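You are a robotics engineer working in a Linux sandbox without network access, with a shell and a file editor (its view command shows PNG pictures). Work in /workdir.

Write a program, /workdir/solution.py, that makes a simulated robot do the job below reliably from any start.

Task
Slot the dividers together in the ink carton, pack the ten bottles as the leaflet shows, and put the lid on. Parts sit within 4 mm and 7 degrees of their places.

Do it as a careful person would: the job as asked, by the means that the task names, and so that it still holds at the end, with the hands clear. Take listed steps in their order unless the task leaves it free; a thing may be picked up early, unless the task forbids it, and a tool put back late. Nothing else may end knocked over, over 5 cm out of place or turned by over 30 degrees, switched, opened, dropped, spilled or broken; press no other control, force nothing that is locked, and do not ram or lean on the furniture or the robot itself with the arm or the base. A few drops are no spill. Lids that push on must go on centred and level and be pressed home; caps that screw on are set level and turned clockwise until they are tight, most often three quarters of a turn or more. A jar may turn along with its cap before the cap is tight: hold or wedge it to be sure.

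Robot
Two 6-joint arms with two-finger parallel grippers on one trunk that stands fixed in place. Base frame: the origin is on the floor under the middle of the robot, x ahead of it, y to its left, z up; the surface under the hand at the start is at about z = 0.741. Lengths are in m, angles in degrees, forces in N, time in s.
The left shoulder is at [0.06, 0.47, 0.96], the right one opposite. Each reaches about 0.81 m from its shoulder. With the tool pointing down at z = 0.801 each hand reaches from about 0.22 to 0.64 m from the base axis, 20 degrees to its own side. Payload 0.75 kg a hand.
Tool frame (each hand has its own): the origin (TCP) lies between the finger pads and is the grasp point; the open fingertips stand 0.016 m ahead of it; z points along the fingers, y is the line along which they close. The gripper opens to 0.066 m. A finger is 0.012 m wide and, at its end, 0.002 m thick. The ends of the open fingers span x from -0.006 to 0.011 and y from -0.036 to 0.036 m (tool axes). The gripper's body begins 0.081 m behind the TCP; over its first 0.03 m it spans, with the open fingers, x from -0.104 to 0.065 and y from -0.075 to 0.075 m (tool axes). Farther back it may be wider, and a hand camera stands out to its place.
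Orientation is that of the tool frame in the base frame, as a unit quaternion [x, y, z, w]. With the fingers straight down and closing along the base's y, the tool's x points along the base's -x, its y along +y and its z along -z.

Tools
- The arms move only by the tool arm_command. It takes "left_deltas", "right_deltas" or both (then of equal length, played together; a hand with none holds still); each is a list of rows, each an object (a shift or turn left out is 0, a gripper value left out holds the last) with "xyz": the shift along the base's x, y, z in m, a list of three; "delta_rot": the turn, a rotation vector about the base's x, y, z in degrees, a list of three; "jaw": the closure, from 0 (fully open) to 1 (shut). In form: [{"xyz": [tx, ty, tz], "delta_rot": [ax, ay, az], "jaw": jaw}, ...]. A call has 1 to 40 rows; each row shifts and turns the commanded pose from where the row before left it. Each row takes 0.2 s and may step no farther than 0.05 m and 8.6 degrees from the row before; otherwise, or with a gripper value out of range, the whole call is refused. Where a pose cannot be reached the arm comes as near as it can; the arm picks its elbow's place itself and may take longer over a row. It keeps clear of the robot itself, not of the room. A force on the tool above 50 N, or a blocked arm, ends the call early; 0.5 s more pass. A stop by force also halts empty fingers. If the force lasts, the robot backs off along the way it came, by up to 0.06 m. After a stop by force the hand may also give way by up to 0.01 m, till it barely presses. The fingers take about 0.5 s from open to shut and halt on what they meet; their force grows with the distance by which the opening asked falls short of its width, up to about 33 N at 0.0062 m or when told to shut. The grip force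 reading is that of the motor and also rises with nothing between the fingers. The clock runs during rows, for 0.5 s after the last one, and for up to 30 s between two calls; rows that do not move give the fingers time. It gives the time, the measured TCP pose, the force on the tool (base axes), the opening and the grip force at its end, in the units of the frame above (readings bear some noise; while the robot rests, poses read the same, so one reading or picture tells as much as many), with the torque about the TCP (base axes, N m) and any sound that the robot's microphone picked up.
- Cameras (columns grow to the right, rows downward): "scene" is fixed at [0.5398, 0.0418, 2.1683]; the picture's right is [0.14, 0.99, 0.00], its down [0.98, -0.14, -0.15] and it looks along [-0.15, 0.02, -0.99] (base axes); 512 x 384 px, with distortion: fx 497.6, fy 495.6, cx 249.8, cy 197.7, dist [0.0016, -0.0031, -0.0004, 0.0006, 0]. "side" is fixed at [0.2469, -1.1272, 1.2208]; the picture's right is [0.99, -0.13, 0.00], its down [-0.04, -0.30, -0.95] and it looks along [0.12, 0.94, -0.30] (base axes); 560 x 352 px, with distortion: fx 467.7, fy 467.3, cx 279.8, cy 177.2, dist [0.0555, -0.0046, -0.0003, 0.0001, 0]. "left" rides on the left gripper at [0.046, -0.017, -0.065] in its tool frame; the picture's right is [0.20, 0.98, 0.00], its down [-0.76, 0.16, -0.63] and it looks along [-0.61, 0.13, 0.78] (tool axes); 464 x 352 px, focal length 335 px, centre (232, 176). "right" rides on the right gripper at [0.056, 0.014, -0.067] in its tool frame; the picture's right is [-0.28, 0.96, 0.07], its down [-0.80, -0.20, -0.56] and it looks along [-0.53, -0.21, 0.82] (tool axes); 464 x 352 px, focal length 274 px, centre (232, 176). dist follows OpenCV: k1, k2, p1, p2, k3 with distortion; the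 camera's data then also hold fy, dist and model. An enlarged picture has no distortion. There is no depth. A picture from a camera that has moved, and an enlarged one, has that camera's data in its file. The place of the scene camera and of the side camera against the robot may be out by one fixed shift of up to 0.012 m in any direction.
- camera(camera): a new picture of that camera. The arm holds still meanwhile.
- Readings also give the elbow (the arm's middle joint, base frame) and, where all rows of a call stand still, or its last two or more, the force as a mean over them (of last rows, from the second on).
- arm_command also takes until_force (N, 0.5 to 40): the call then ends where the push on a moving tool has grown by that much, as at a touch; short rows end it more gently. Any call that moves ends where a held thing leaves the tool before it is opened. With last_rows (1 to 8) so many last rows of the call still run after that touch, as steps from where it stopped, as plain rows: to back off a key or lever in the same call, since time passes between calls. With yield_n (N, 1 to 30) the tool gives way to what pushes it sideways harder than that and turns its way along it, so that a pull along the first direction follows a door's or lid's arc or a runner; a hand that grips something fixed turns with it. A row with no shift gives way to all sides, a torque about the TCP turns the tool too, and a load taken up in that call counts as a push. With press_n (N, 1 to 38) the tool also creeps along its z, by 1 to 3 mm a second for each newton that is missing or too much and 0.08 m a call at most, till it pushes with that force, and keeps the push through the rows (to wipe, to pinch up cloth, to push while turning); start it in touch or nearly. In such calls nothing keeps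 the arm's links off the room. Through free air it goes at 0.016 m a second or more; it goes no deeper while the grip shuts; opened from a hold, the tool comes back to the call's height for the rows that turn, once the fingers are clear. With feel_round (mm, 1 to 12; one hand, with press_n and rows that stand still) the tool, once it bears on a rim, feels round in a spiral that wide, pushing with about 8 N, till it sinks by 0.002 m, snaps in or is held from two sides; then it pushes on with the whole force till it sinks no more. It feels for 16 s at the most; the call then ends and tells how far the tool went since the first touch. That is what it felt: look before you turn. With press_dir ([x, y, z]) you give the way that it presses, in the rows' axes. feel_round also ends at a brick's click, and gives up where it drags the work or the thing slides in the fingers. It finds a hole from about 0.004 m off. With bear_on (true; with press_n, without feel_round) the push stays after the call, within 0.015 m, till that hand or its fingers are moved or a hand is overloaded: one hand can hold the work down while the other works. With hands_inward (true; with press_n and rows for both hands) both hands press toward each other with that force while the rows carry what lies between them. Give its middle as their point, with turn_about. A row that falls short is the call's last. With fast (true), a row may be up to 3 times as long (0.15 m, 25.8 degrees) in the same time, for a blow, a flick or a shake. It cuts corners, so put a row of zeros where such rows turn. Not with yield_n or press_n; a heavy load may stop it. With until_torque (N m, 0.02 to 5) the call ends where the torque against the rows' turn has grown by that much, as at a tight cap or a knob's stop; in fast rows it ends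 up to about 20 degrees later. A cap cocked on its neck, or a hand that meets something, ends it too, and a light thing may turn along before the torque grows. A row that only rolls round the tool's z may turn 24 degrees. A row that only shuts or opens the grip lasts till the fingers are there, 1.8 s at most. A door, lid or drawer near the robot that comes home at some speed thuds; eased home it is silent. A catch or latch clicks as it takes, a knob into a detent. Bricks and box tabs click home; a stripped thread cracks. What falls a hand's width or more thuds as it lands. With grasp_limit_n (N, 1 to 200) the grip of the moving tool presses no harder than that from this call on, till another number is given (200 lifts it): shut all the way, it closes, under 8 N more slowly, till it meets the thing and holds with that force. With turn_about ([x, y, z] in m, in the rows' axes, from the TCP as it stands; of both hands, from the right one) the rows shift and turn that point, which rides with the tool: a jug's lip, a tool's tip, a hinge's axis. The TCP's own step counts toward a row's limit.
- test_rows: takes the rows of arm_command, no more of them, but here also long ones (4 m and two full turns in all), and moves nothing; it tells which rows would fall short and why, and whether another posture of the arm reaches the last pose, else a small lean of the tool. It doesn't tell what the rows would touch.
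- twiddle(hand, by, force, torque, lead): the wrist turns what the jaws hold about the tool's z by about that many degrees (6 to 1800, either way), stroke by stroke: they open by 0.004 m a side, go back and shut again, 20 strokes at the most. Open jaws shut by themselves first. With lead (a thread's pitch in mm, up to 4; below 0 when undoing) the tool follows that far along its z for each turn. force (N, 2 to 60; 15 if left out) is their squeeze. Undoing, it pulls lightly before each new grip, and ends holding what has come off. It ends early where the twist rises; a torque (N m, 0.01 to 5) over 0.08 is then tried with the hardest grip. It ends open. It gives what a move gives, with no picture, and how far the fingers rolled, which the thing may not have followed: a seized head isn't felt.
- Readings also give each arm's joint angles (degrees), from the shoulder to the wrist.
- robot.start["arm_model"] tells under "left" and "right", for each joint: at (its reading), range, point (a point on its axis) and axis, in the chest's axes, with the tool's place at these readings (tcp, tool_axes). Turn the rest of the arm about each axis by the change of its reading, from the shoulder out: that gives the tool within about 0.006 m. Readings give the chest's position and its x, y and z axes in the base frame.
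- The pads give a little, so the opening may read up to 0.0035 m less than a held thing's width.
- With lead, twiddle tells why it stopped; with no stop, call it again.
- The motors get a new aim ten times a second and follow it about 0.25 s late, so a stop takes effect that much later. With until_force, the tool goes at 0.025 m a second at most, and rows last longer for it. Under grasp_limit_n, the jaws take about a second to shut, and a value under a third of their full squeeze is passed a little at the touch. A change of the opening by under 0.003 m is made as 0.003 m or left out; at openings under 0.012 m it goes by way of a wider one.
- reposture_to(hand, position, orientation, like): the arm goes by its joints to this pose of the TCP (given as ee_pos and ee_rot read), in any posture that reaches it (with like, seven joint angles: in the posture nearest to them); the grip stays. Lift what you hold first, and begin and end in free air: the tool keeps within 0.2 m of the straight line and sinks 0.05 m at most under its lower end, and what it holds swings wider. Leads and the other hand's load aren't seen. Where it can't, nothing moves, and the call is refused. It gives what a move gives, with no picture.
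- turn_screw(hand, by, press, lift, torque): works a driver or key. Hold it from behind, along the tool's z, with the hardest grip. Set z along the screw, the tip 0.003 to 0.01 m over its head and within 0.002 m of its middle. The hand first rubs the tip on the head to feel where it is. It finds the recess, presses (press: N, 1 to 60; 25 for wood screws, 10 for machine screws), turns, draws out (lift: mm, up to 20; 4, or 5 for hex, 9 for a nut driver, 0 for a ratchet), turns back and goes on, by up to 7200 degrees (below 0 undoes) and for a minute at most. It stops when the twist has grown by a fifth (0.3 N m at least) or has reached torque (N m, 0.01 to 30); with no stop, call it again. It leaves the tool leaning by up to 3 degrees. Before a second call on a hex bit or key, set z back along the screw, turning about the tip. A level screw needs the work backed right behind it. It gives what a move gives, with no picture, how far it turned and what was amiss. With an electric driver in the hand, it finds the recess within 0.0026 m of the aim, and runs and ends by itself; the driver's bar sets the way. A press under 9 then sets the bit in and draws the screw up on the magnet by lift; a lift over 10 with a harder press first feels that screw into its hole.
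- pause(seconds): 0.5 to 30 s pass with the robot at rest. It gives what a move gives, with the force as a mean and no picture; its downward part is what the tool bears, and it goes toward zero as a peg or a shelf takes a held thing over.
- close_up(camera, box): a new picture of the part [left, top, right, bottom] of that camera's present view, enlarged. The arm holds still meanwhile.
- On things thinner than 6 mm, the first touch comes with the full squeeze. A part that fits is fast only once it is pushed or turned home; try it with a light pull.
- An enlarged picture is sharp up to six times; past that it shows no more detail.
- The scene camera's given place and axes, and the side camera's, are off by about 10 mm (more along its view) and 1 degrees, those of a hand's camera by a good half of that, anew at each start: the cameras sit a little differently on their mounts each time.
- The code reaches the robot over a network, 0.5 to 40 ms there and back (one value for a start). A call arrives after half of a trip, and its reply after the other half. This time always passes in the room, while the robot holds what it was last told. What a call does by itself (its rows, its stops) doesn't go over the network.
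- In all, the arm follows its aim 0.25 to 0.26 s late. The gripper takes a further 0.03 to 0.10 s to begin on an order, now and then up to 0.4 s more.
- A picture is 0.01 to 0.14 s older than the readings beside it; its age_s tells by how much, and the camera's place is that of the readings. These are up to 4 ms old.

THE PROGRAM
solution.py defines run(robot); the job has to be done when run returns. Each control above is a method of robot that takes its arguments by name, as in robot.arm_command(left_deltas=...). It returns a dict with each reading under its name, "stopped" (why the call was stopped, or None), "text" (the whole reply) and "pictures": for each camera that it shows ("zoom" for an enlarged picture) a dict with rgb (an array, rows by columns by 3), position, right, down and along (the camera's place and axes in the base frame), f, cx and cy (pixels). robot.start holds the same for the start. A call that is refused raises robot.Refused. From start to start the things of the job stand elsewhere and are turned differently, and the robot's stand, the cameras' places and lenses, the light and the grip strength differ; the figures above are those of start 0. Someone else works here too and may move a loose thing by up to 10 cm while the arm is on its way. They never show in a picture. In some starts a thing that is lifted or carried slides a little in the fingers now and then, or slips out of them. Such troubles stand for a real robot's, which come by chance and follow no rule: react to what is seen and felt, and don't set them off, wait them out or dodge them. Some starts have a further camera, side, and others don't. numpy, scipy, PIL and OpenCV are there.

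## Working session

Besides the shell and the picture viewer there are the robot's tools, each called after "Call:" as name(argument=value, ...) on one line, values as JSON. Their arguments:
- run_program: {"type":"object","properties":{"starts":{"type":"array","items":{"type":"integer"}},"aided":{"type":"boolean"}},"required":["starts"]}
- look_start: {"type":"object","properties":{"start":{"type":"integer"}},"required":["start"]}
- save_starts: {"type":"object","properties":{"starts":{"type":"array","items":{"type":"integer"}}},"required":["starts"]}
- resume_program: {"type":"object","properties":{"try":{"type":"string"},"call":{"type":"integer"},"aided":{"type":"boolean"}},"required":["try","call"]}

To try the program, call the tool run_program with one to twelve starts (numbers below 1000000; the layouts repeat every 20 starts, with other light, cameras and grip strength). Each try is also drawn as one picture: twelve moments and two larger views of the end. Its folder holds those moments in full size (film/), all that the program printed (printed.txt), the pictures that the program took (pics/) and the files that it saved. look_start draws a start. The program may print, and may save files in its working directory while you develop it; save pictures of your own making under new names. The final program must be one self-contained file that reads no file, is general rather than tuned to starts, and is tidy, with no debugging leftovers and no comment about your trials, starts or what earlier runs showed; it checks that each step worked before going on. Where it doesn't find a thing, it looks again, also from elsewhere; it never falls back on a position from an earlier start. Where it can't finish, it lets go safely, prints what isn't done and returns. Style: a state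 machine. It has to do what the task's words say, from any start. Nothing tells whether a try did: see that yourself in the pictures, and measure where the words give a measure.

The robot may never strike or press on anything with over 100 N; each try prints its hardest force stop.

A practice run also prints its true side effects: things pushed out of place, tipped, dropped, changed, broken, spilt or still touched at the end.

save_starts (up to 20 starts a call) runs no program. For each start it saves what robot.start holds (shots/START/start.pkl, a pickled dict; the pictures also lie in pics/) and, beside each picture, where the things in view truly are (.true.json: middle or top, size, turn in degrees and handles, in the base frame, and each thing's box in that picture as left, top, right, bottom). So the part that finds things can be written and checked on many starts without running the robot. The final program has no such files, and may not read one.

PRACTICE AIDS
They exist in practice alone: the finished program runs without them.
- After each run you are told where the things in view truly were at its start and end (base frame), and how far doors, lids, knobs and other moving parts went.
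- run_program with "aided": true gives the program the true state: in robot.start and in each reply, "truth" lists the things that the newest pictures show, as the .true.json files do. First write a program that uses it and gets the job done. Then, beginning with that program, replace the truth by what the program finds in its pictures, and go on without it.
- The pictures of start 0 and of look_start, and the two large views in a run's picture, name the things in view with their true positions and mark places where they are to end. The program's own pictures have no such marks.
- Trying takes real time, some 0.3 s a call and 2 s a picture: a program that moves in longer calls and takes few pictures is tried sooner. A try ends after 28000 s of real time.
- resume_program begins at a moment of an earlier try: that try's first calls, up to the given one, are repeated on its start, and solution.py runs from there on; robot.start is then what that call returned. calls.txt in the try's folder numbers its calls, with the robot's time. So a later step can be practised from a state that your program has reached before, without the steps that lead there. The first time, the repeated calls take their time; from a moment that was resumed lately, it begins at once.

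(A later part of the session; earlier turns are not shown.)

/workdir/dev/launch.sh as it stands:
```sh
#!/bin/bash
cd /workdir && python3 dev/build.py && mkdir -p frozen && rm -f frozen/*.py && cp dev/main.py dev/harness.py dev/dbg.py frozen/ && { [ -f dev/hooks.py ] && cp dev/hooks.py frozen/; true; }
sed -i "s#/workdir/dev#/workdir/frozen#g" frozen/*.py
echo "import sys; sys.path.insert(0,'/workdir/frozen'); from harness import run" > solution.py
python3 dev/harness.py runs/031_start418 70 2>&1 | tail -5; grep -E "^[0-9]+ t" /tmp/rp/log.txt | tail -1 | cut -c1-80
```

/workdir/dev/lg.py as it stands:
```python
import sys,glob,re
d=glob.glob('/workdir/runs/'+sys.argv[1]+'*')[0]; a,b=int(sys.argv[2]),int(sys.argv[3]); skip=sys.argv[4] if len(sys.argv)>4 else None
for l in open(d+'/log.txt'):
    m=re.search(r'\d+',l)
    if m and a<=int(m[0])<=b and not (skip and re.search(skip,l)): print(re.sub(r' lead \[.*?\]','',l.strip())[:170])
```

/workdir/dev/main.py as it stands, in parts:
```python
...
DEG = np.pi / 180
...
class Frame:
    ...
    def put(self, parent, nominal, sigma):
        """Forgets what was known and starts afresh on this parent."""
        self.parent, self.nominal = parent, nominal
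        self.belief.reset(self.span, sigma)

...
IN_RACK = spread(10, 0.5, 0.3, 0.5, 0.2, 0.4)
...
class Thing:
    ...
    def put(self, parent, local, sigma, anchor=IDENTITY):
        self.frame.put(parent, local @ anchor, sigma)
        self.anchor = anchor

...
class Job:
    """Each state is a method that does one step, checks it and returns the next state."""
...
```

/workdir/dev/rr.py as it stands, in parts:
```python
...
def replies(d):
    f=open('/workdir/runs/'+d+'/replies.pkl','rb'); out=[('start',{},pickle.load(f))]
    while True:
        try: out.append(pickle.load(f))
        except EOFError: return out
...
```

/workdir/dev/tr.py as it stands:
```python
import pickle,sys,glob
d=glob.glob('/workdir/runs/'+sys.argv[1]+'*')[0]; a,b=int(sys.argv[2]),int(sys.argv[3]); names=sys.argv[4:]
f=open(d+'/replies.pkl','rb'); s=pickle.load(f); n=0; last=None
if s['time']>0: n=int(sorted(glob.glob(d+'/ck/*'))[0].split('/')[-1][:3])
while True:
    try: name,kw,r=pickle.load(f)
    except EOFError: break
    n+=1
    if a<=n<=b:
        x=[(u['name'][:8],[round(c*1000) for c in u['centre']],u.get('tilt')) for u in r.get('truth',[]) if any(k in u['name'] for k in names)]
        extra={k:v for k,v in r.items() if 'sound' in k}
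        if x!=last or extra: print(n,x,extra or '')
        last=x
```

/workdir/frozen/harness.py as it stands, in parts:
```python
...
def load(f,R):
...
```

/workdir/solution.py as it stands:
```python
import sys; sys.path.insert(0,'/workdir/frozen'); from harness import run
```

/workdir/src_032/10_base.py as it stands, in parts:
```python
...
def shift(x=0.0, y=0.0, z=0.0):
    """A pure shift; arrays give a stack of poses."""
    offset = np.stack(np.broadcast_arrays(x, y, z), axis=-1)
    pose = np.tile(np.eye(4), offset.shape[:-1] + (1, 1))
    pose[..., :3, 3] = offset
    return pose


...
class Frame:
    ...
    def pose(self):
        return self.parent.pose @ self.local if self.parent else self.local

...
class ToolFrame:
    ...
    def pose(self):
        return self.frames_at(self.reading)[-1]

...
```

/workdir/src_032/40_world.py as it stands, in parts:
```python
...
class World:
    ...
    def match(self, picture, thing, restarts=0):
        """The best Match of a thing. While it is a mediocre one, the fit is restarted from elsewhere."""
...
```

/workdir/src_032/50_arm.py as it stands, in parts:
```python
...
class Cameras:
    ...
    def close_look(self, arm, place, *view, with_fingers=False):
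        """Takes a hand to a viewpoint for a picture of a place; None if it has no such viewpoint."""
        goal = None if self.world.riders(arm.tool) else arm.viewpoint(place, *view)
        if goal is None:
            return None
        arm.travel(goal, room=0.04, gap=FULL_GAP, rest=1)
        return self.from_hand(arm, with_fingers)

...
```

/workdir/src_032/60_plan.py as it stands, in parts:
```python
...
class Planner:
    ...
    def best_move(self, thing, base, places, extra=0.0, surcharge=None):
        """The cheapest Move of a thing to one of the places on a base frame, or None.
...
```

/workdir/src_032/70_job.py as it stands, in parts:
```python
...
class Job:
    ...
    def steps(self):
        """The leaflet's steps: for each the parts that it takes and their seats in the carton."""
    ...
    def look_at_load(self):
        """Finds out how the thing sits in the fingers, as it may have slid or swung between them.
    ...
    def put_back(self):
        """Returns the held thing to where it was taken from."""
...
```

```bash
cd /workdir/runs && for d in 010* 023* 030* 031* 032*; do awk -v d=$d '/CHOOSE.*>(inspect|steady)/{w=$5" "$6} /GRASP>take_up/{g++; tg=$2} /^[0-9]+ t[0-9]+ /{st=$3; t=$2} /left the tool|is not in the fingers/{print d, "grasp#" g, w, "grasped", tg, "last", t, st, substr($0,1,70)} END{print d, g > "/tmp/g_" d}' $d/log.txt; done; cat /tmp/g_0* | awk '{s+=$2} END{print s, NR}'; cd ../dev; python3 lg.py 032_start406 440 458 "see 45[45]" | cut -c1-150; python3 lg.py 032_start403 80 125 | cut -c1-150
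```

```text
023_start205 grasp# blue bottle grasped  last t1116 INSPECT>grasp PRINT 881 Setback: the right arm stopped: stopped in row 4 (right hand
023_start205 grasp# blue bottle grasped  last t1772 INSPECT>grasp PRINT 1454 Setback: the blue bottle is not in the fingers.
023_start205 grasp# blue bottle grasped  last t2495 INSPECT>grasp PRINT 2104 Setback: the right arm stopped: stopped in row 4 (right han
023_start205 grasp# blue bottle grasped  last t3206 INSPECT>grasp PRINT 2748 Setback: the right arm stopped: stopped in row 4 (right han
030_start300 grasp#9 red bottle grasped t453 last t453 GRASP>take_up PRINT 297 Setback: the right arm stopped: stopped in row 4 (right hand
030_start300 grasp#16 blue bottle grasped t680 last t680 GRASP>take_up PRINT 475 Setback: the right arm stopped: stopped in row 4 (right hand
030_start301 grasp#10 red bottle grasped t472 last t472 GRASP>take_up PRINT 321 Setback: the right arm stopped: stopped in row 4 (right hand
030_start301 grasp#12 red bottle grasped t527 last t530 TAKE_UP>carry PRINT 370 Setback: the right arm stopped: stopped in row 23 (right han
030_start301 grasp#14 black bottle grasped t594 last t594 GRASP>take_up PRINT 423 Setback: the right arm stopped: stopped in row 4 (right hand
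030_start301 grasp#15 black bottle grasped t619 last t645 INSPECT>grasp PRINT 466 Setback: the black bottle is not in the fingers.
030_start302 grasp# black bottle grasped  last t174 INSPECT>grasp PRINT 61 Setback: the black bottle is not in the fingers.
030_start302 grasp# black bottle grasped  last t202 INSPECT>grasp PRINT 82 Setback: the black bottle is not in the fingers.
030_start302 grasp#8 red bottle grasped t495 last t650 EASE>lower PRINT 394 Setback: the right arm stopped: stopped in row 6 (right hand
030_start302 grasp#8 red bottle grasped t495 last t662 INSPECT>grasp PRINT 405 Setback: the red bottle is not in the fingers.
030_start302 grasp#8 red bottle grasped t495 last t687 INSPECT>grasp PRINT 425 Setback: the red bottle is not in the fingers.
030_start302 grasp#8 red bottle grasped t495 last t713 INSPECT>grasp PRINT 445 Setback: the red bottle is not in the fingers.
030_start302 grasp#8 red bottle grasped t495 last t734 INSPECT>grasp PRINT 465 Setback: the red bottle is not in the fingers.
030_start302 grasp#13 black bottle grasped t1169 last t1200 INSPECT>grasp PRINT 794 Setback: the black bottle is not in the fingers.
030_start302 grasp#13 black bottle grasped t1169 last t1222 INSPECT>grasp PRINT 814 Setback: the black bottle is not in the fingers.
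030_start302 grasp#13 black bottle grasped t1169 last t1246 INSPECT>grasp PRINT 837 Setback: the black bottle is not in the fingers.
030_start302 grasp#13 black bottle grasped t1169 last t1273 INSPECT>grasp PRINT 857 Setback: the black bottle is not in the fingers.
030_start302 grasp#13 black bottle grasped t1169 last t1293 INSPECT>grasp PRINT 877 Setback: the black bottle is not in the fingers.
030_start302 grasp#13 black bottle grasped t1169 last t1317 INSPECT>grasp PRINT 897 Setback: the black bottle is not in the fingers.
030_start302 grasp#13 black bottle grasped t1169 last t1340 INSPECT>grasp PRINT 917 Setback: the black bottle is not in the fingers.
030_start302 grasp#13 black bottle grasped t1169 last t1365 INSPECT>grasp PRINT 937 Setback: the black bottle is not in the fingers.
030_start302 grasp#13 black bottle grasped t1169 last t1385 INSPECT>grasp PRINT 958 Setback: the black bottle is not in the fingers.
030_start303 grasp#16 lid cost grasped t659 last t694 INSPECT>grasp PRINT 538 Setback: the lid is not in the fingers.
032_start406 grasp#14 red bottle grasped t629 last t629 GRASP>take_up PRINT 443 Setback: the right arm stopped: stopped in row 4 (right hand
448 38
mv 440 r [323.8 -345.2 814.6] off [-0.9 -0.3 -0.2 0 0.2 0.1] -0+-++ gap 36 F [4.1 3.8 -2.4]
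mv 441 r [323.5 -345.9 814.5] off [-0.3 -0.7 -0.1 -0.1 0.2 0.1] -0+-++ gap 20.1 F [6.8 3 -0.7]
441 t629 GRASP>take_up
mv 442 r [322.8 -346.2 837] off [-0.9 -1 0.4 -0.1 -0.2 -0.2] ----++ gap 20.1 F [-0.2 1 -10.3]
PRINT 443 Setback: the right arm stopped: stopped in row 4 (right hand): the held thing left the tool; the commanded pose is now the measured one.
mv 444 r [322.7 -345.3 913.7] off [0.1 -0.2 0 -0.1 -0.1 0] 000000 gap 36 F [-0.3 -0.7 0.9]
444 t633 RECOVER>survey
mv 445 r [217.6 -677.7 1027.5] off [-2.4 2.3 -2.5 0.2 0.1 0] ---++- gap 36 F [0.7 -0.4 -7.7]
455 t638 SURVEY>seek missing [] ['blue', 'black', 'red']
455 t638 SEEK>choose
455 t638 CHOOSE>inspect right red bottle cost 0.7 at [322.7 -344.7] -> seat [40.9 -20.6 130] q [63.4 45.3 67.3 -6 63.9 27] tilt 5
mv 456 r [318.3 -347 882.8] off [-0.9 -0.2 -2.1 -0.2 0.4 -0.1] +++--+ gap 66 F [2.2 -0.1 5.9]
see 457 red bottle q0.90 n114 [0.6 0 0.1 0 0 0] sd [0.2 0.1 0.3 0.1 0.1 30]
457 t646 INSPECT>grasp
mv 458 r [321.6 -345.3 859.7] off [0 0.4 -0.4 0 0.1 0.3] -++--- gap 36 F [1.7 1.8 5.9]
mv 80 l [312.1 0.1 854.7] off [-0.9 -0.3 0.9 0 0.1 0.2] -++--- gap 1.5 F [2.1 -3.3 4.9]
mv 81 l [312.8 0.4 853.6] off [0 0.1 -1.1 -0.1 -0.2 -0.4] +0++-+ gap 1.5 F [0.8 -1.9 -1.2]
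81 t194 ALIGN>lower est [0 0 63.7 -0.1 -0.1 -17.3] true-est [0.1 -0.1 1.3] tilt 1
mv 82 l [313.3 1.2 848.4] off [0.6 0.8 0.9 0.4 0.3 -0.1] ++++-+ gap 1.5 F [-1.5 0.2 3.2]
mv 83 l [314.4 0.2 843.8] off [1.8 0.2 1.3 0.1 0.2 0] ++++-+ gap 1.5 F [1.5 -2.3 3.9]
mv 84 l [313.8 0.6 839.6] off [1.7 0.5 1.8 0 0.1 0.1] ++++-+ gap 1.5 F [3.2 -3.8 4.6]
mv 85 l [314.3 -0.1 829.4] off [2.5 0 0.8 0.1 0.2 0.1] ++++-+ gap 1.5 F [2.5 -2.8 3.2]
mv 86 l [313.7 0.8 819.7] off [2.4 0.8 1.3 -0.1 0.1 0.1] ++++-+ gap 1.5 F [1.9 -3.9 4.3]
86 t200 LOWER>straighten est [0.8 0 29.9 -0.1 0 -17.4] true-est [0.5 0.4 1.2] tilt 1
mv 87 l [313.2 1.4 817.6] off [0.4 0.5 -2.1 0.2 0.2 0.2] ++--+- gap 1.5 F [-5.6 10.4 0]
see 88 long divider q0.82 n97 [0.5 0 0.1 0 -0.5 0] sd [0.4 0.1 0.7 0.1 0.5 0.2]
see 88 carton q0.94 n93 [0 0 0 0 0 -0.1] sd [2.2 0.1 0.1 0.1 0.1 0.2]
mv 89 l [313.1 0.3 814.8] off [0.5 -1 -2.7 0 0.4 0.1] ++---- gap 1.5 F [-7.1 13.5 0.2]
see 90 long divider q0.85 n117 [0 0 0 0 0 0] sd [0.4 0.1 0.7 0.1 0.5 0.2]
see 90 carton q0.93 n98 [0 -0.1 -0.1 0 0 0.1] sd [2.6 0.1 0.2 0.1 0.1 0.2]
mv 91 l [313.5 1.3 815.2] off [1 -0.7 -2.2 0.2 0.3 0.2] +0-++- gap 1.5 F [-1.8 0.8 -2.5]
91 t203 STRAIGHTEN>lower est [0.7 0.2 25.5 0.5 0 0.1] true-est [0.1 -0.4 1.6] tilt 1
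mv 92 l [312.3 3.1 800] off [-1.2 1.8 -4.2 0.5 0.3 0] ++++-- gap 1.5 F [2.3 -4.2 3.9]
mv 93 l [313.3 0.6 788.5] off [-0.4 0.2 -1.7 0.2 0.1 0] ++++-- gap 1.5 F [6.5 -11.3 12.4]
93 t205 LOWER>stand_up est [0.3 -0.4 -1.2 0.5 0 0.1] true-est [0.4 3.7 1.3] tilt 1
mv 94 l [313.3 0.6 788.6] off [-0.4 0.2 -1.6 0 0 0] +0++-- gap 1.5 F [0.8 -4.2 3.6]
mv 95 l [313.1 1 788] off [-0.6 0.6 -2.2 0 0 0] +0++-- gap 2.5 F [2.9 -4.6 0.7]
mv 96 l [312.9 1.4 788] off [-0.8 1 -2.2 0.1 0.1 0] +0++-- gap 14.6 F [-2.8 4.1 -0.3]
see 97 carton q0.94 n46 [0 -3.6 0 0 0 0] sd [3 0.1 0.1 0.1 0.1 0.3]
see 97 long divider q0.86 n125 [0.4 3 0 0 0.1 0] sd [0.2 0.2 0.3 0.1 0.2 0.2]
mv 98 l [312.9 1.4 787.9] off [-0.8 1 -2.3 0 0 0] +0++-- gap 1.5 F [7.4 -11.9 3.5]
mv 99 l [312.8 -0.1 810.4] off [-1.3 2 -4.7 0.5 0 0] +---++ gap 1.5 F [-1.9 0.5 -6.5]
see 100 long divider q0.84 n113 [-1.6 0 1.3 0 1 0.1] sd [0.4 0.1 0.7 0.1 0.5 0.2]
mv 101 l [312.7 1.2 796.7] off [-2 2.9 -6.1 0.8 0.7 0.3] -+++-- gap 1.5 F [0.9 0.1 3.3]
mv 102 l [315 -1.7 796] off [0.7 -0.6 -0.9 -0.1 -0.1 0] -0-+-+ gap 1.5 F [0.8 -0.9 -2.1]
102 t214 STAND_UP>lower est [0.2 -0.1 7.2 0.1 0.1 0.1] true-est [0.2 -1.2 0.9] tilt 0
mv 103 l [315 -1.7 789.4] off [0 0.1 0 -0.3 -0.3 -0.2] -+++-+ gap 1.5 F [3 -3.2 5]
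103 t215 LOWER>stand_up est [0.3 -0.3 0.5 -0.3 -0.1 -0.2] true-est [0.1 -1.2 1.6] tilt 1
mv 104 l [314.6 -1.4 789.4] off [-0.4 0.4 0.1 -0.1 -0.4 -0.2] -0++-+ gap 1.5 F [1.1 -0.9 -1.8]
mv 105 l [314.1 -0.3 789.7] off [-0.9 1.5 0.4 0.1 -0.2 -0.2] -0++-+ gap 2.5 F [-4.5 11.2 -0.9]
mv 106 l [314.2 -1.3 789.5] off [-0.8 0.5 0.2 0 -0.4 -0.1] -0++-+ gap 14.6 F [4.5 -6.1 0.2]
see 107 carton q0.92 n48 [0 1 -0.3 0 0 -0.1] sd [1.9 0.1 0.1 0.1 0.1 0.4]
see 107 long divider q0.38 n101 [0 0 0 0 0 0] sd [2.1 2 0.3 0.1 0.2 1.1] FAIL
mv 108 l [314 -1 789.6] off [-1 0.8 0.2 0.1 -0.4 -0.4] -0++-+ gap 1.5 F [-1.7 4.2 0.4]
mv 109 l [313.2 -1.1 816] off [-0.5 0.1 0.9 0 -0.4 -0.2] +---++ gap 1.5 F [-1.4 2.7 -6.3]
see 110 long divider q0.80 n124 [-1.8 0.1 -0.5 0.1 1.8 0.1] sd [0.4 0.1 0.7 0.1 0.5 0.2]
mv 111 l [313.7 -0.9 803.5] off [0 0.2 -1.1 0.1 0.1 0] -+++-- gap 1.5 F [2.3 -4.7 4.2]
111 t224 STAND_UP>lower est [0 0.3 12.9 0.1 0.1 0] true-est [0.8 -0.7 1.2] tilt 0
mv 112 l [313 -0.9 792.4] off [-0.7 0.1 -0.1 0.1 0.1 0.1] -+++-- gap 1.5 F [2.4 -4.1 3.6]
112 t225 LOWER>stand_up est [-0.6 0.8 1.8 0.2 0.1 0] true-est [0.6 -0.7 1.3] tilt 1
mv 113 l [313.3 -0.4 792] off [-0.4 0.6 -0.5 0.1 -0.2 0] -0++-- gap 1.5 F [-3.4 6.7 -1.3]
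mv 114 l [313.1 -0.6 792] off [-0.6 0.4 -0.5 0.1 -0.2 0.2] -0++-- gap 2.5 F [-1.4 3.4 -1.9]
mv 115 l [312.8 -1.5 791.9] off [-0.9 -0.5 -0.6 -0.1 -0.1 -0.2] -0++-- gap 14.6 F [4.7 -9.1 -0.8]
see 116 carton q0.86 n63 [-0.3 0.2 0.1 0 0 0.1] sd [0.5 0.1 0.1 0.1 0.1 0.3]
see 116 long divider q0.79 n148 [0.2 0.1 0 0 0 0.1] sd [0.2 0.1 0.3 0.1 0.2 0.2]
116 t229 STAND_UP>release est [0.1 0.1 0 0 0 0.1] true-est [-0.1 -0.1 0.1] tilt 0
mv 117 l [313.3 -1.2 791.9] off [-0.4 -0.2 -0.6 0.1 -0.3 -0.2] -0++-- gap 28.6 F [0.1 -0.4 -2.2]
mv 118 l [311.1 -2 843.3] off [-0.6 0 1.4 0.1 -0.4 0.2] ---++- gap 28.6 F [-1.3 2.4 -5.8]
mv 119 l [310.3 -2.1 861] off [-0.8 0.2 -0.9 0.1 0.2 -0.4] +---++ gap 65.9 F [-2 2 -6.9]
119 t233 RELEASE>verify
see 120 carton q0.87 n330 [0.3 0.5 0.2 0 0 0.3] sd [0.2 0.1 0.2 0.1 0.1 0.1]
see 120 long divider q0.78 n331 [0.1 -0.1 0.1 0 -0.1 -0.3] sd [0.2 0.1 0.3 0.1 0.2 0.1]
120 t233 VERIFY>choose est [0.1 -0.1 0.1 0 -0.1 -0.3] true-est [-0.1 0.1 0] tilt 0
120 t233 CHOOSE>choose_first_short
120 t233 CHOOSE_FIRST_SHORT>steady left short divider cost 5.8 at [329.8 220] -> seat [64 0 -90] q [-53.4 39.1 84.9 -2.8 44.1 9.9] tilt 10
mv 121 l [219.9 678.3 1033.2] off [-0.1 -1.7 3.2 1.1 -0.4 -0.1] +-+-++ gap 65.9 F [6.3 6.8 2.7]
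mv 123 r [220 -55.1 859] off [1.3 0 -3.6 0.7 0 0.1] ++---- gap 65.9 F [-3.5 -11 2.5]
see 124 carton q0.96 n193 [-0.4 0 0.2 0 0 0] sd [0.1 0.2 0.3 0.1 0.1 0.1]
see 124 long divider q0.87 n104 [0.1 0 0.1 0 0.1 0] sd [0.2 0.3 0.4 0.1 0.2 0.2]
mv 125 r [222.8 -51.7 838.2] off [-1.4 0.4 -0.4 0.1 -0.1 0.4] -+---+ gap 28 F [-4.5 -10.7 2.4]awk: fatal: cannot open file `010_start100/log.txt' for reading: No such file or directory
awk: fatal: cannot open file `010_start101/log.txt' for reading: No such file or directory
awk: fatal: cannot open file `010_start102/log.txt' for reading: No such file or directory
awk: fatal: cannot open file `010_start103/log.txt' for reading: No such file or directory
awk: fatal: cannot open file `010_start105/log.txt' for reading: No such file or directory
awk: fatal: cannot open file `010_start108/log.txt' for reading: No such file or directory
awk: fatal: cannot open file `010_start109/log.txt' for reading: No such file or directory
awk: fatal: cannot open file `010_start111/log.txt' for reading: No such file or directory
awk: fatal: cannot open file `010_start114/log.txt' for reading: No such file or directory
awk: fatal: cannot open file `010_start116/log.txt' for reading: No such file or directory
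awk: fatal: cannot open file `010_start117/log.txt' for reading: No such file or directory
awk: fatal: cannot open file `010_start119/log.txt' for reading: No such file or directory
```

```bash
cd /workdir/runs && grep -l "left the tool" */printed.txt */calls.txt */log.txt 2>/dev/null | tr '\n' ' '; for d in 01[1-9]* 02[0-2]* 02[4-8]*; do [ -f $d/log.txt ] && awk -v d=$d '/CHOOSE.*>(inspect|steady)/{w=$5" "$6} /^[0-9]+ t[0-9]+ /{st=$3; t=$2} /left the tool/{print d, w, "last", t, st, substr($0,1,70)}' $d/log.txt; done; cd ../dev; cat > slid.py <<'E'
import re,glob,sys,numpy as np
for d in sorted(sum([glob.glob('/workdir/runs/'+a+'*') for a in sys.argv[1:]],[])):
    L=open(d+'/log.txt').read().split('\n'); out=[]
    for i,l in enumerate(L):
        if 'CARRY>align' in l:
            m=re.match(r'\s*see (\d+) (.*?) q(\S+) n\d+ \[(.*?)\]',L[i+1])
            if m:
                v=np.array(m[4].split(),float)
                if np.abs(v[:3]).max()>3.5 or abs(v[4])>5 or 'FAIL' in L[i+1]: out.append('%s %s [%s]%s'%(m[1],m[2],m[4],'FAIL' if 'FAIL' in L[i+1] else ''))
    if out: print(d[-12:],'; '.join(out)[:600])
E
python3 slid.py 030 031 032
```

```text
005_start0/printed.txt 020_start102/printed.txt 023_start205/printed.txt 026_start204/printed.txt 030_start300/printed.txt 030_start301/printed.txt 030_start302/printed.txt 032_start406/printed.txt 020_start102/log.txt 023_start205/log.txt 026_start204/log.txt 030_start300/log.txt 030_start301/log.txt 030_start302/log.txt 032_start406/log.txt 020_start102 black bottle last t520 INSPECT>grasp PRINT 362 Setback: the left arm stopped: stopped in row 4 (left hand):
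026_start204  last t335 LOWER><lambda> PRINT 225 Setback: the left arm stopped: stopped in row 4 (left hand):
026_start204 red bottle last t584 TAKE_UP>carry PRINT 428 Setback: the left arm stopped: stopped in row 1 (left hand):
030_start300 157 short divider [-4.6 -0.2 -3 -0.2 5.8 0.1]; 345 red bottle [4.6 0.2 -0.2 0.1 -4.4 0]
030_start301 78 carton [0 -0.3 5.6 -0.2 0.7 0.1]
030_start302 128 carton [9.7 -2.5 1.1 -2.1 -1.9 0.3]; 319 red bottle [-7.7 0.1 1.2 0.2 1.9 0]; 355 red bottle [17.2 -0.3 7.4 -0.2 -4.2 0]; 489 red bottle [-10 0.2 -0.6 0.2 2.5 0]; 547 red bottle [-7.5 0.7 1.8 0.4 2 0]; 587 red bottle [7.8 0.1 -4.2 0 0.7 0]; 617 red bottle [-5.5 0.8 3.4 0.5 -0.2 0]; 644 red bottle [-5 0.8 0.4 0.5 4.5 0]; 659 red bottle [-4.1 1.4 0.2 0.9 2.9 0.1]
030_start303 77 long divider [-0.6 0 -4.1 0 1.3 0.1]; 562 lid [0 0 0 0 0 0]FAIL; 575 lid [-30 3.4 -1.4 2 20.9 4.3]
030_start309 94 carton [-5.9 4.6 10.5 5 11.4 -4.9]; 111 carton [-8.1 4.9 10.7 5.3 13.4 -4.6]; 128 carton [-9.5 4.9 11 5.3 14.8 -4.4]; 140 carton [-5.5 -1.8 -1 -1.8 6 0.6]; 174 long divider [-2.2 1 9.7 0.9 0.1 -0.2]; 387 long divider [-1.9 0.7 6.9 0.6 0.3 0]; 607 long divider [-2 0.5 5 0.5 -0.3 0]
030_start315 152 long divider [0.4 0 6 0 0.3 0]
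030_start316 76 carton [4.3 -0.5 0.6 -0.5 -5.8 -1.8]; 565 lid [5.7 13.5 1.3 12.2 -4.1 0.8]
030_start317 567 lid [2.5 -3.7 1.3 -3.8 -1.5 -0.3]
031_start418 134 carton [0 0 0 0 0 0]FAIL; 148 carton [-8 -3.4 -0.4 -3.4 8.8 2]
032_start410 76 blue bottle [5.5 1.2 -1.3 0.7 -3 0]; 466 red bottle [-0.3 0.5 -6.2 0.3 2.2 0]
032_start519 330 blue bottle [0.7 -0.5 -3.7 -0.3 -0.1 0]
```

```bash
cd /workdir/dev; python3 lg.py 026_start204 220 230 | cut -c1-150 | head -20; python3 tr.py 026_start204 222 228 short | cut -c1-220; python3 lg.py 026_start204 420 429 | cut -c1-150; python3 lg.py 030_start301 367 371 | cut -c1-150;  python3 lg.py 030_start301 319 322 | cut -c1-150; grep -h "left the tool" ../runs/005_start0/printed.txt | cut -c1-200; grep -n -m3 "" ../runs/032_start406/calls.txt | cut -c1-200;  sed -n 441,445p ../runs/032_start406/calls.txt | cut -c1-300
```

```text
mv 220 l [378.4 20.5 796.9] off [0.9 -1.5 -0.2 -0.1 -0.2 0.5] -+-+-- gap 1.4 F [-9 15.3 1.1]
mv 221 l [377.8 21 790.4] off [0.6 -1.5 0.3 -0.5 -0.5 0.5] -+++-- gap 1.4 F [1.7 -3.3 3.5]
221 t335 LOWER><lambda> est [-0.1 -1.5 0.8 -0.5 -0.1 0.5] true-est [1.2 3 0.3] tilt 1
mv 222 l [377.7 21.4 789] off [0.4 -1.1 -1.1 -0.3 -0.4 0.4] -+++-- gap 2.5 F [1.7 -2.8 3.6]
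mv 223 l [378.2 21.2 789.1] off [1 -1.3 -1 -0.3 -0.6 0.4] -+++-- gap 14.3 F [-0.4 0.9 -1]
mv 224 l [377.8 21.3 789.5] off [0.5 -1.2 -0.6 -0.3 -0.4 0.4] -+++-- gap 1.4 F [3 -5.2 0.7]
PRINT 225 Setback: the left arm stopped: stopped in row 4 (left hand): the held thing left the tool; the commanded pose is now the measured one.
225 t342 RECOVER>release
mv 226 l [380.8 14.8 815.8] off [4.2 -4.8 7.3 -1.1 -0.6 0.1] 000000 gap 28 F [-3.6 6.1 -0.7]
mv 227 l [385.1 10.2 849.5] off [4.8 -5.2 3.8 -1 -0.5 0.4] 0--0+0 gap 28 F [0 0.5 -6.5]
mv 228 l [386.4 9.8 890.3] off [2.2 -1.9 0.8 0 0.1 0] 0--0+0 gap 66.1 F [-0.9 0 -6.6]
228 t346 RELEASE>verify
see 229 carton q0.91 n381 [-4.7 -3.7 -0.1 0 0 1.2] sd [0.2 0.1 0.2 0.1 0.1 0.1]
see 229 long divider q0.83 n358 [-0.3 2.4 0 -0.5 0 -1] sd [0.3 0.3 0.3 0.4 0.2 0.1]
229 t346 VERIFY>choose est [-0.3 2.4 0 -0.5 0 -1] true-est [-0.4 0.1 0.1] tilt 0
229 t346 CHOOSE>choose_first_short
229 t346 CHOOSE_FIRST_SHORT>steady left short divider cost 1.7 at [360.9 436.7] -> seat [62.7 0 -90] q [-49.9 43.5 77.5 -1.7 48 11.4] tilt 10
mv 230 l [218.5 668.7 1036.9] off [-1.5 -11.3 6.9 -0.3 -1.4 -0.5] +-+0++ gap 66.1 F [6.3 7.8 2.9]
222 [('short di', [259, 442, 765], 0), ('short di', [293, 437, 765], 0), ('short di', [326, 432, 765], 0), ('short di', [360, 427, 765], 0)] 
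mv 420 l [283.9 217 857.7] off [-1.7 2.3 1.7 -0.1 0.2 -0.4] -+++-- gap 35.8 F [1.6 -0.4 4.6]
mv 421 l [285.9 212.5 837.5] off [-1.7 0.2 -0.7 -0.1 0.2 -0.1] -+-+-- gap 35.8 F [-4.2 7.4 3.4]
mv 422 l [288.6 208.5 817.6] off [-1.5 -0.9 1.1 -0.2 0.1 -0.1] -+-+-- gap 35.8 F [-2.3 6 4.3]
mv 423 l [289.6 208.2 811.3] off [-1.1 -0.5 -0.3 -0.2 0.1 -0.1] ++-+-- gap 35.8 F [-4.3 3.2 3.9]
mv 424 l [290.6 209 811.3] off [0.3 0.3 -0.1 0 0 0.2] ++-+-- gap 35.8 F [-3.5 4.3 3.9]
mv 425 l [290.8 209.1 811] off [0.1 0.1 -0.3 0 0 -0.1] ++-+-- gap 20.2 F [-3.3 4.1 4.1]
425 t581 GRASP>take_up
mv 426 l [291.8 209.7 833.2] off [1.1 0.7 -0.1 0 -0.2 0] +--++- gap 20.2 F [-0.7 1.4 -8.6]
mv 427 l [297.9 208.5 915.3] off [7.3 -0.2 -2.3 0.3 -1 1.1] +--++- gap 21.8 F [0.3 -0.6 -7.7]
427 t584 TAKE_UP>carry
PRINT 428 Setback: the left arm stopped: stopped in row 1 (left hand): the held thing left the tool; the commanded pose is now the measured one.
mv 429 l [303 200.6 918.7] off [-0.6 -2.3 -4.4 -0.1 -2.1 0.2] 000000 gap 36.1 F [2.3 -1.4 3.2]
429 t586 RECOVER>survey
mv 367 r [545.8 -229.6 755.2] off [-0.1 0 -0.4 0.1 -0.1 0.1] +++--- gap 20.8 F [8.5 2.7 6.1]
367 t527 GRASP>take_up
mv 368 r [545.6 -229.8 778.7] off [-0.2 -0.2 1.1 0 0.1 0.4] +---++ gap 20.8 F [13.8 6.6 -7]
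mv 369 r [544.1 -229.8 859.2] off [-2.2 -0.1 -2.4 0 0.5 0.5] +---++ gap 20.8 F [-0.4 0.9 -7.3]
369 t530 TAKE_UP>carry
PRINT 370 Setback: the right arm stopped: stopped in row 23 (right hand): the held thing left the tool; the commanded pose is now the measured one.
mv 371 r [474 69.2 898.8] off [0 0.1 0.3 0.1 0.1 0] 000000 gap 36 F [0.1 0.3 -0.2]
mv 319 r [472.4 -169.1 811] off [0.3 0.4 0.2 0.2 0 -0.1] ++-+-- gap 20.9 F [-7 -5.1 2.3]
319 t472 GRASP>take_up
mv 320 r [472.2 -169 833.1] off [0.1 0.5 0.3 0.2 0 0.3] +---++ gap 20.9 F [-0.5 -0.9 -8.6]
PRINT 321 Setback: the right arm stopped: stopped in row 4 (right hand): the held thing left the tool; the commanded pose is now the measured one.
mv 322 r [472.9 -167.7 920.5] off [-0.1 0.2 0 0.1 0.1 0] 000000 gap 36 F [-0.7 1.4 1.1]
322 t476 RECOVER>survey
STOP stopped in row 18 (left hand): the held thing left the tool; the commanded pose is now the measured one
1:1 6.6 s arm_command
2:2 12.5 s arm_command
3:3 12.6 s close_up
441 629.2 s arm_command
442 630.3 s arm_command
443 632.1 s arm_command
444 633.3 s arm_command
445 638.4 s arm_command
```

```bash
cd /workdir/dev; cat > slipraw.py <<'E'
import pickle,glob,sys,numpy as np
for a in sys.argv[1:]:
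  for d in sorted(glob.glob('/workdir/runs/'+a+'*')):
    if 'left the tool' not in open(d+'/printed.txt').read(): continue
    f=open(d+'/replies.pkl','rb'); pickle.load(f); n=0; H=[]
    while True:
        try: name,kw,r=pickle.load(f)
        except EOFError: break
        n+=1
        if name!='arm_command': continue
        H=H[-2:]+[r]
        if 'left the tool' in (r.get('stopped') or ''):
            s='left' if 'left_deltas' in kw else 'right'; print(d[-12:],n,len(kw[s+'_deltas']),r['stopped'][:18],[v for k,v in r.items() if 'sound' in k])
            p0=np.array(H[-2][s+'_ee_pos'])
            for h in H[-2:]:
                p=np.array(h[s+'_ee_pos']); T=[u for u in h.get('truth',[]) if 'carton' not in u['name']]
                u=min(T,key=lambda u:np.linalg.norm((u['centre']-p)[:2])) if T else None
                print('   t',h['time'],'z %.0f'%(p[2]*1000),'gap',h[s+'_finger_gap'],'grip',h[s+'_grasp_force'],u and (u['name'],((u['centre']-p)*1000).round(),u['tilt']))
E
python3 slipraw.py 020 023 026 030_start300 030_start301 032
```

```text
020_start102 362 4 stopped in row 4 ( []
   t 526.2 z 858 gap 0.0218 grip 29.4 ('ink bottle', array([  1.,   5., -43.]), 1)
   t 528.1 z 941 gap 0.0 grip 22.4 ('ink bottle', array([ -45.,  -38., -180.]), 90)
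023_start205 881 4 stopped in row 4 ( []
   t 1125.2 z 835 gap 0.0223 grip 33.0 ('ink bottle', array([ -2.,   3., -37.]), 1)
   t 1127.0 z 914 gap 0.0 grip 26.3 ('ink bottle', array([   8.,  -55., -163.]), 90)
023_start205 2104 4 stopped in row 4 ( []
   t 2500.8 z 816 gap 0.0212 grip 32.9 ('ink bottle', array([ -2.,   3., -42.]), 0)
   t 2502.8 z 841 gap 0.0 grip 25.0 ('ink bottle', array([ -2.,  -3., -67.]), 0)
023_start205 2748 4 stopped in row 4 ( []
   t 3213.3 z 840 gap 0.0212 grip 33.0 ('ink bottle', array([ -0.,   4., -39.]), 0)
   t 3215.2 z 924 gap 0.0 grip 26.1 ('ink bottle', array([ -55.,   26., -174.]), 90)
026_start204 97 4 stopped in row 4 ( []
   t 340.4 z 789 gap 0.0014 grip 29.4 ('long divider', array([ -1.,   2., -27.]), 0)
   t 342.4 z 807 gap 0.0 grip 20.1 ('long divider', array([ -4.,   1., -45.]), 0)
026_start204 300 13 stopped in row 1 ( []
   t 583.7 z 915 gap 0.0218 grip 0.4 ('ink bottle', array([  1.,   5., -47.]), 1)
   t 584.8 z 923 gap 0.0 grip 22.6 ('ink bottle', array([ -71.,   -9., -175.]), 90)
030_start300 297 4 stopped in row 4 ( []
   t 453.8 z 846 gap 0.0214 grip 26.7 ('ink bottle', array([ -1.,   0., -41.]), 1)
   t 455.8 z 930 gap 0.0 grip 21.2 ('ink bottle', array([   8.,  -59., -170.]), 90)
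030_start300 475 4 stopped in row 4 ( []
   t 681.4 z 846 gap 0.0214 grip 26.7 ('ink bottle', array([ -1.,  -0., -41.]), 0)
   t 683.2 z 930 gap 0.0 grip 20.9 ('ink bottle', array([ -45.,   38., -170.]), 90)
030_start301 321 4 stopped in row 4 ( []
   t 473.2 z 830 gap 0.0209 grip 25.7 ('ink bottle', array([  2.,  -6., -37.]), 0)
   t 475.2 z 918 gap 0.0 grip 19.5 ('ink bottle', array([  46.,  -43., -169.]), 90)
030_start301 370 26 stopped in row 23  []
   t 529.6 z 854 gap 0.0208 grip 24.9 ('ink bottle', array([-26.,  22.,  -2.]), 91)
   t 535.1 z 886 gap 0.0 grip 18.9 ('ink bottle', array([ -27.,  -35., -114.]), 0)
030_start301 423 4 stopped in row 4 ( []
   t 595.0 z 831 gap 0.0212 grip 25.0 ('ink bottle', array([ -0.,  -6., -38.]), 0)
   t 596.8 z 909 gap 0.0 grip 19.8 ('ink bottle', array([  10.,  -61., -161.]), 90)
032_start406 443 4 stopped in row 4 ( []
   t 630.3 z 836 gap 0.0201 grip 26.2 ('ink bottle', array([ -2.,   1., -37.]), 0)
   t 632.1 z 913 gap 0.0 grip 20.2 ('ink bottle', array([  -1.,    3., -137.]), 0)
```

```bash
cd /workdir/dev; cat > hooks.py <<'E'
from dbg import *
def hook(job,P):
    old_choose=Job.choose; old_align=Job.align; old_seek=Job.seek
    def choose(s):
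        w=s.world
        if not s.carton_placed: return old_choose(s)
        s.k=getattr(s,'k',0)+1; s.setbacks=0; s.tries=0
        parts=[d for d in w.dividers if d.found]
        if s.k>32 or not parts: return s.finish
        d=parts[s.k%len(parts)]; s.left_end=1
        seats=s.steps()[0 if d is w.long_divider else 1][1]
        s.move=s.planner.best_move(d,w.carton.frame,seats)
        P('PICK',s.robot.n,s.k,d.name,bool(s.move))
        return s.inspect if s.move else s.choose
    def align(s):
        w=s.world; d=s.move.thing
        if d not in w.dividers: return old_align(s)
        s.look_at_load(); s.put_back()
        d.put(w.rack.frame,inv(w.rack.pose)@s.origin[1],IN_RACK); d.found=True; s.move=None
        return s.choose
    def seek(s):
        if not s.carton_placed: return old_seek(s)
        if s.world.last_loss is not None: s.cameras.close_look(s.arms[0],s.world.table.pose@shift(*s.world.last_loss,.03),.2,20*DEG)
        return s.choose
    Job.choose,Job.align,Job.seek=choose,align,seek
E
./launch.sh
```

```text
2203 lines
70 t166 GRASP>take_up 
```

Call:
run_program(starts=[301,205,300,406], aided=true)

```text
start 301: the program ran to its end; ended at 500 s after 312 calls; force stops 0; side effects: none; picture: runs/033_start301/film.png
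truly, at the start (base frame, m): ink carton middle [0.481, 0.105, 0.76], turned 44.0 degrees; long divider middle [0.495, 0.354, 0.765], turned -97.0 degrees; short divider middle [0.359, 0.369, 0.765], turned 83.0 degrees; short divider middle [0.393, 0.366, 0.765], turned 83.0 degrees; short divider middle [0.427, 0.362, 0.765], turned 83.0 degrees; short divider middle [0.461, 0.358, 0.765], turned 83.0 degrees; ink bottle middle [0.434, -0.041, 0.771], turned -58.0 degrees; ink bottle middle [0.467, -0.173, 0.771], turned -138.0 degrees; ink bottle middle [0.636, -0.056, 0.771], turned -37.0 degrees; ink bottle middle [0.336, 0.191, 0.771], turned -95.0 degrees; ink bottle middle [0.547, -0.412, 0.771], turned 179.0 degrees; ink bottle middle [0.341, 0.009, 0.771], turned 54.0 degrees; ink bottle middle [0.521, -0.024, 0.771], turned -76.0 degrees; ink bottle middle [0.609, -0.291, 0.771], turned 94.0 degrees; ink bottle middle [0.634, 0.219, 0.771], turned -69.0 degrees; ink bottle middle [0.394, -0.204, 0.771], turned -36.0 degrees
truly, at the end (base frame, m): ink carton middle [0.347, 0.058, 0.76], turned -90.0 degrees; long divider middle [0.498, 0.353, 0.765], turned -94.0 degrees; short divider middle [0.328, 0.366, 0.744], turned 86.0 degrees; short divider middle [0.4, 0.363, 0.752], turned 86.0 degrees; short divider middle [0.428, 0.354, 0.765], turned 86.0 degrees; short divider middle [0.482, 0.355, 0.773], turned 86.0 degrees; ink bottle middle [0.434, -0.041, 0.771], turned -58.0 degrees; ink bottle middle [0.467, -0.173, 0.771], turned -138.0 degrees; ink bottle middle [0.636, -0.056, 0.771], turned -37.0 degrees; ink bottle middle [0.336, 0.191, 0.771], turned -95.0 degrees; ink bottle middle [0.547, -0.412, 0.771], turned 179.0 degrees; ink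 bottle middle [0.341, -0.127, 0.771], turned 54.0 degrees; ink bottle middle [0.521, -0.024, 0.771], turned -76.0 degrees; ink bottle middle [0.609, -0.291, 0.771], turned 94.0 degrees; ink bottle middle [0.634, 0.219, 0.771], turned -69.0 degrees; ink bottle middle [0.394, -0.204, 0.771], turned -36.0 degrees
159 Setback: the fingers have met something thicker than the short divider.
180 Setback: the long divider is not where it should be.
295 Setback: the long divider is not where it should be.
310 Not done, not in place: long divider, short divider, short divider, short divider, short divider, blue bottle, blue bottle, blue bottle, red bottle, red bottle, red bottle, blue bottle, red bottle, black bottle, black bottle, lid.
packed 0 cpu 42

start 205: the program ran to its end; ended at 626 s after 404 calls; force stops 1, the hardest at 50 N; side effects: ic short on the floor; picture: runs/033_start205/film.png
truly, at the start (base frame, m): ink carton middle [0.508, 0.197, 0.763], turned -3.0 degrees; long divider middle [0.458, 0.456, 0.768], turned 64.0 degrees; short divider middle [0.331, 0.517, 0.768], turned -116.0 degrees; short divider middle [0.363, 0.502, 0.768], turned 64.0 degrees; short divider middle [0.395, 0.487, 0.768], turned 64.0 degrees; short divider middle [0.427, 0.471, 0.768], turned 64.0 degrees; ink bottle middle [0.461, -0.198, 0.774], turned 30.0 degrees; ink bottle middle [0.634, 0.015, 0.774], turned -45.0 degrees; ink bottle middle [0.667, -0.182, 0.774], turned -175.0 degrees; ink bottle middle [0.451, -0.346, 0.774], turned -56.0 degrees; ink bottle middle [0.345, 0.164, 0.774], turned -137.0 degrees; ink bottle middle [0.66, -0.05, 0.774], turned 163.0 degrees; ink bottle middle [0.457, 0.029, 0.774], turned -50.0 degrees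; ink bottle middle [0.372, -0.172, 0.774], turned 91.0 degrees; ink bottle middle [0.375, -0.009, 0.774], turned 94.0 degrees; ink bottle middle [0.362, -0.226, 0.774], turned -152.0 degrees
truly, at the end (base frame, m): ink carton middle [0.434, 0.123, 0.763], turned 31.0 degrees; long divider middle [0.539, 0.425, 0.751], turned 85.0 degrees; short divider middle [0.303, 0.532, 0.733], turned -116.0 degrees; short divider middle [0.053, 0.825, -0.007], turned 68.0 degrees; short divider middle [0.485, 0.468, 0.754], turned 64.0 degrees; short divider middle [0.456, 0.481, 0.757], turned 64.0 degrees; ink bottle middle [0.461, -0.198, 0.774], turned 30.0 degrees; ink bottle middle [0.634, 0.015, 0.774], turned -45.0 degrees; ink bottle middle [0.667, -0.182, 0.774], turned -175.0 degrees; ink bottle middle [0.451, -0.346, 0.774], turned -56.0 degrees; ink bottle middle [0.345, 0.164, 0.774], turned -137.0 degrees; ink bottle middle [0.66, -0.05, 0.774], turned 163.0 degrees; ink bottle middle [0.457, 0.029, 0.774], turned -50.0 degrees; ink bottle middle [0.372, -0.172, 0.774], turned 91.0 degrees; ink bottle middle [0.375, -0.009, 0.774], turned 94.0 degrees; ink bottle middle [0.362, -0.226, 0.774], turned -152.0 degrees
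177 Setback: the short divider is not where it should be.
221 Setback: the short divider is not where it should be.
241 Setback: the short divider is not where it should be.
300 Setback: the left arm stopped: stopped in row 4 (left hand): the force on the tool passed its limit at 50 N (the readings are from after the stop); the commanded pose is now the measured one.
339 Setback: the short divider is not where it should be.
387 Setback: the long divider is not where it should be.
402 Not done, not in place: long divider, short divider, short divider, short divider, short divider, red bottle, blue bottle, blue bottle, blue bottle, red bottle, blue bottle, red bottle, red bottle, black bottle, black bottle, lid.
packed 0 cpu 56

start 300: the program ran to its end; ended at 863 s after 699 calls; force stops 1, the hardest at 50 N; side effects: none; picture: runs/033_start300/film.png
truly, at the start (base frame, m): ink carton middle [0.364, 0.112, 0.773], turned 127.0 degrees; long divider middle [0.363, 0.404, 0.778], turned 99.0 degrees; short divider middle [0.223, 0.381, 0.778], turned 99.0 degrees; short divider middle [0.254, 0.407, 0.778], turned 100.0 degrees; short divider middle [0.293, 0.392, 0.778], turned 99.0 degrees; short divider middle [0.328, 0.398, 0.778], turned 99.0 degrees; ink bottle middle [0.543, 0.066, 0.784], turned -74.0 degrees; ink bottle middle [0.256, -0.33, 0.784], turned 19.0 degrees; ink bottle middle [0.332, -0.07, 0.784], turned -103.0 degrees; ink bottle middle [0.424, -0.112, 0.784], turned -78.0 degrees; ink bottle middle [0.53, -0.238, 0.784], turned 69.0 degrees; ink bottle middle [0.437, -0.214, 0.784], turned -76.0 degrees; ink bottle middle [0.534, -0.125, 0.784], turned -100.0 degrees; ink bottle middle [0.355, -0.122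, 0.784], turned -165.0 degrees; ink bottle middle [0.253, -0.25, 0.784], turned -95.0 degrees; ink bottle middle [0.382, -0.339, 0.784], turned -117.0 degrees
truly, at the end (base frame, m): ink carton middle [0.349, 0.039, 0.773], turned -150.0 degrees; long divider middle [0.374, 0.403, 0.791], turned 101.0 degrees; short divider middle [0.263, 0.713, 0.745], turned -124.0 degrees; short divider middle [0.23, 0.674, 0.742], turned -135.0 degrees; short divider middle [0.216, 0.669, 0.747], turned -139.0 degrees; short divider middle [0.326, 0.395, 0.764], turned 100.0 degrees; ink bottle middle [0.543, 0.066, 0.784], turned -74.0 degrees; ink bottle middle [0.256, -0.33, 0.784], turned 19.0 degrees; ink bottle middle [0.332, -0.07, 0.784], turned -103.0 degrees; ink bottle middle [0.424, -0.112, 0.784], turned -78.0 degrees; ink bottle middle [0.53, -0.238, 0.784], turned 69.0 degrees; ink bottle middle [0.437, -0.214, 0.784], turned -76.0 degrees; ink bottle middle [0.534, -0.125, 0.784], turned -100.0 degrees; ink bottle middle [0.355, -0.122, 0.784], turned -165.0 degrees; ink bottle middle [0.253, -0.25, 0.784], turned -95.0 degrees; ink bottle middle [0.382, -0.339, 0.784], turned -117.0 degrees
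144 Setback: the left arm stopped: stopped in row 3 (left hand): the force on the tool passed its limit at 50 N (the readings are from after the stop); the commanded pose is now the measured one.
191 Setback: the short divider does not sit in the fingers as it should.
205 Setback: the short divider is not where it should be.
220 Setback: the long divider is not where it should be.
235 Setback: the short divider is not where it should be.
259 Setback: the short divider does not sit in the fingers as it should.
273 Setback: the short divider is not where it should be.
287 Setback: the long divider is not where it should be.
302 Setback: the short divider is not where it should be.
322 Setback: the long divider is not where it should be.
342 Setback: the long divider is not where it should be.
362 Setback: the long divider is not where it should be.
382 Setback: the long divider is not where it should be.
402 Setback: the long divider is not where it should be.
422 Setback: the long divider is not where it should be.
442 Setback: the long divider is not where it should be.
462 Setback: the long divider is not where it should be.
482 Setback: the long divider is not where it should be.
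502 Setback: the long divider is not where it should be.
522 Setback: the long divider is not where it should be.
542 Setback: the long divider is not where it should be.
562 Setback: the long divider is not where it should be.
582 Setback: the long divider is not where it should be.
602 Setback: the long divider is not where it should be.
622 Setback: the long divider is not where it should be.
642 Setback: the long divider is not where it should be.
662 Setback: the long divider is not where it should be.
682 Setback: the long divider is not where it should be.
697 Not done, not in place: long divider, short divider, short divider, short divider, short divider, blue bottle, red bottle, red bottle, blue bottle, red bottle, blue bottle, blue bottle, black bottle, red bottle, black bottle, lid.
packed 0 cpu 128

start 406: the program ran to its end; ended at 1051 s after 750 calls; force stops 0; side effects: none; picture: runs/033_start406/film.png
truly, at the start (base frame, m): ink carton middle [0.437, 0.095, 0.766], turned 130.0 degrees; long divider middle [0.469, 0.339, 0.771], turned 100.0 degrees; short divider middle [0.338, 0.315, 0.771], turned 100.0 degrees; short divider middle [0.371, 0.321, 0.771], turned 100.0 degrees; short divider middle [0.404, 0.327, 0.771], turned 100.0 degrees; short divider middle [0.437, 0.333, 0.771], turned 100.0 degrees; ink bottle middle [0.39, -0.395, 0.776], turned 27.0 degrees; ink bottle middle [0.568, 0.079, 0.776], turned 12.0 degrees; ink bottle middle [0.598, -0.14, 0.776], turned 155.0 degrees; ink bottle middle [0.303, -0.357, 0.776], turned -35.0 degrees; ink bottle middle [0.643, -0.043, 0.776], turned -110.0 degrees; ink bottle middle [0.365, -0.141, 0.776], turned 174.0 degrees; ink bottle middle [0.416,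 -0.279, 0.776], turned 171.0 degrees; ink bottle middle [0.573, -0.343, 0.776], turned -89.0 degrees; ink bottle middle [0.537, -0.136, 0.776], turned -166.0 degrees; ink bottle middle [0.526, -0.057, 0.776], turned -144.0 degrees
truly, at the end (base frame, m): ink carton middle [0.343, 0.048, 0.766], turned 88.0 degrees; long divider middle [0.568, 0.349, 0.738], turned 108.0 degrees; short divider middle [0.357, 0.258, 0.738], turned 107.0 degrees; short divider middle [0.441, 0.279, 0.758], turned 105.0 degrees; short divider middle [0.477, 0.269, 0.771], turned 108.0 degrees; short divider middle [0.501, 0.301, 0.758], turned 108.0 degrees; ink bottle middle [0.39, -0.395, 0.776], turned 27.0 degrees; ink bottle middle [0.568, 0.079, 0.776], turned 12.0 degrees; ink bottle middle [0.598, -0.14, 0.776], turned 155.0 degrees; ink bottle middle [0.303, -0.357, 0.776], turned -35.0 degrees; ink bottle middle [0.643, -0.043, 0.776], turned -110.0 degrees; ink bottle middle [0.365, -0.141, 0.776], turned 174.0 degrees; ink bottle middle [0.416, -0.279, 0.776], turned 171.0 degrees; ink bottle middle [0.573, -0.343, 0.776], turned -89.0 degrees; ink bottle middle [0.537, -0.136, 0.776], turned -166.0 degrees; ink bottle middle [0.526, -0.057, 0.776], turned -144.0 degrees
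166 Setback: the short divider is not where it should be.
191 Setback: the fingers have met something thicker than the short divider.
255 Setback: the long divider is not where it should be.
322 Setback: the short divider is not where it should be.
364 Setback: the short divider is not where it should be.
452 Setback: the short divider is not where it should be.
472 Setback: the short divider is not where it should be.
547 Setback: the short divider is not where it should be.
616 Setback: the short divider is not where it should be.
689 Setback: the short divider is not where it should be.
748 Not done, not in place: long divider, short divider, short divider, short divider, short divider, blue bottle, red bottle, red bottle, blue bottle, red bottle, blue bottle, red bottle, blue bottle, black bottle, black bottle, lid.
packed 0 cpu 78
```

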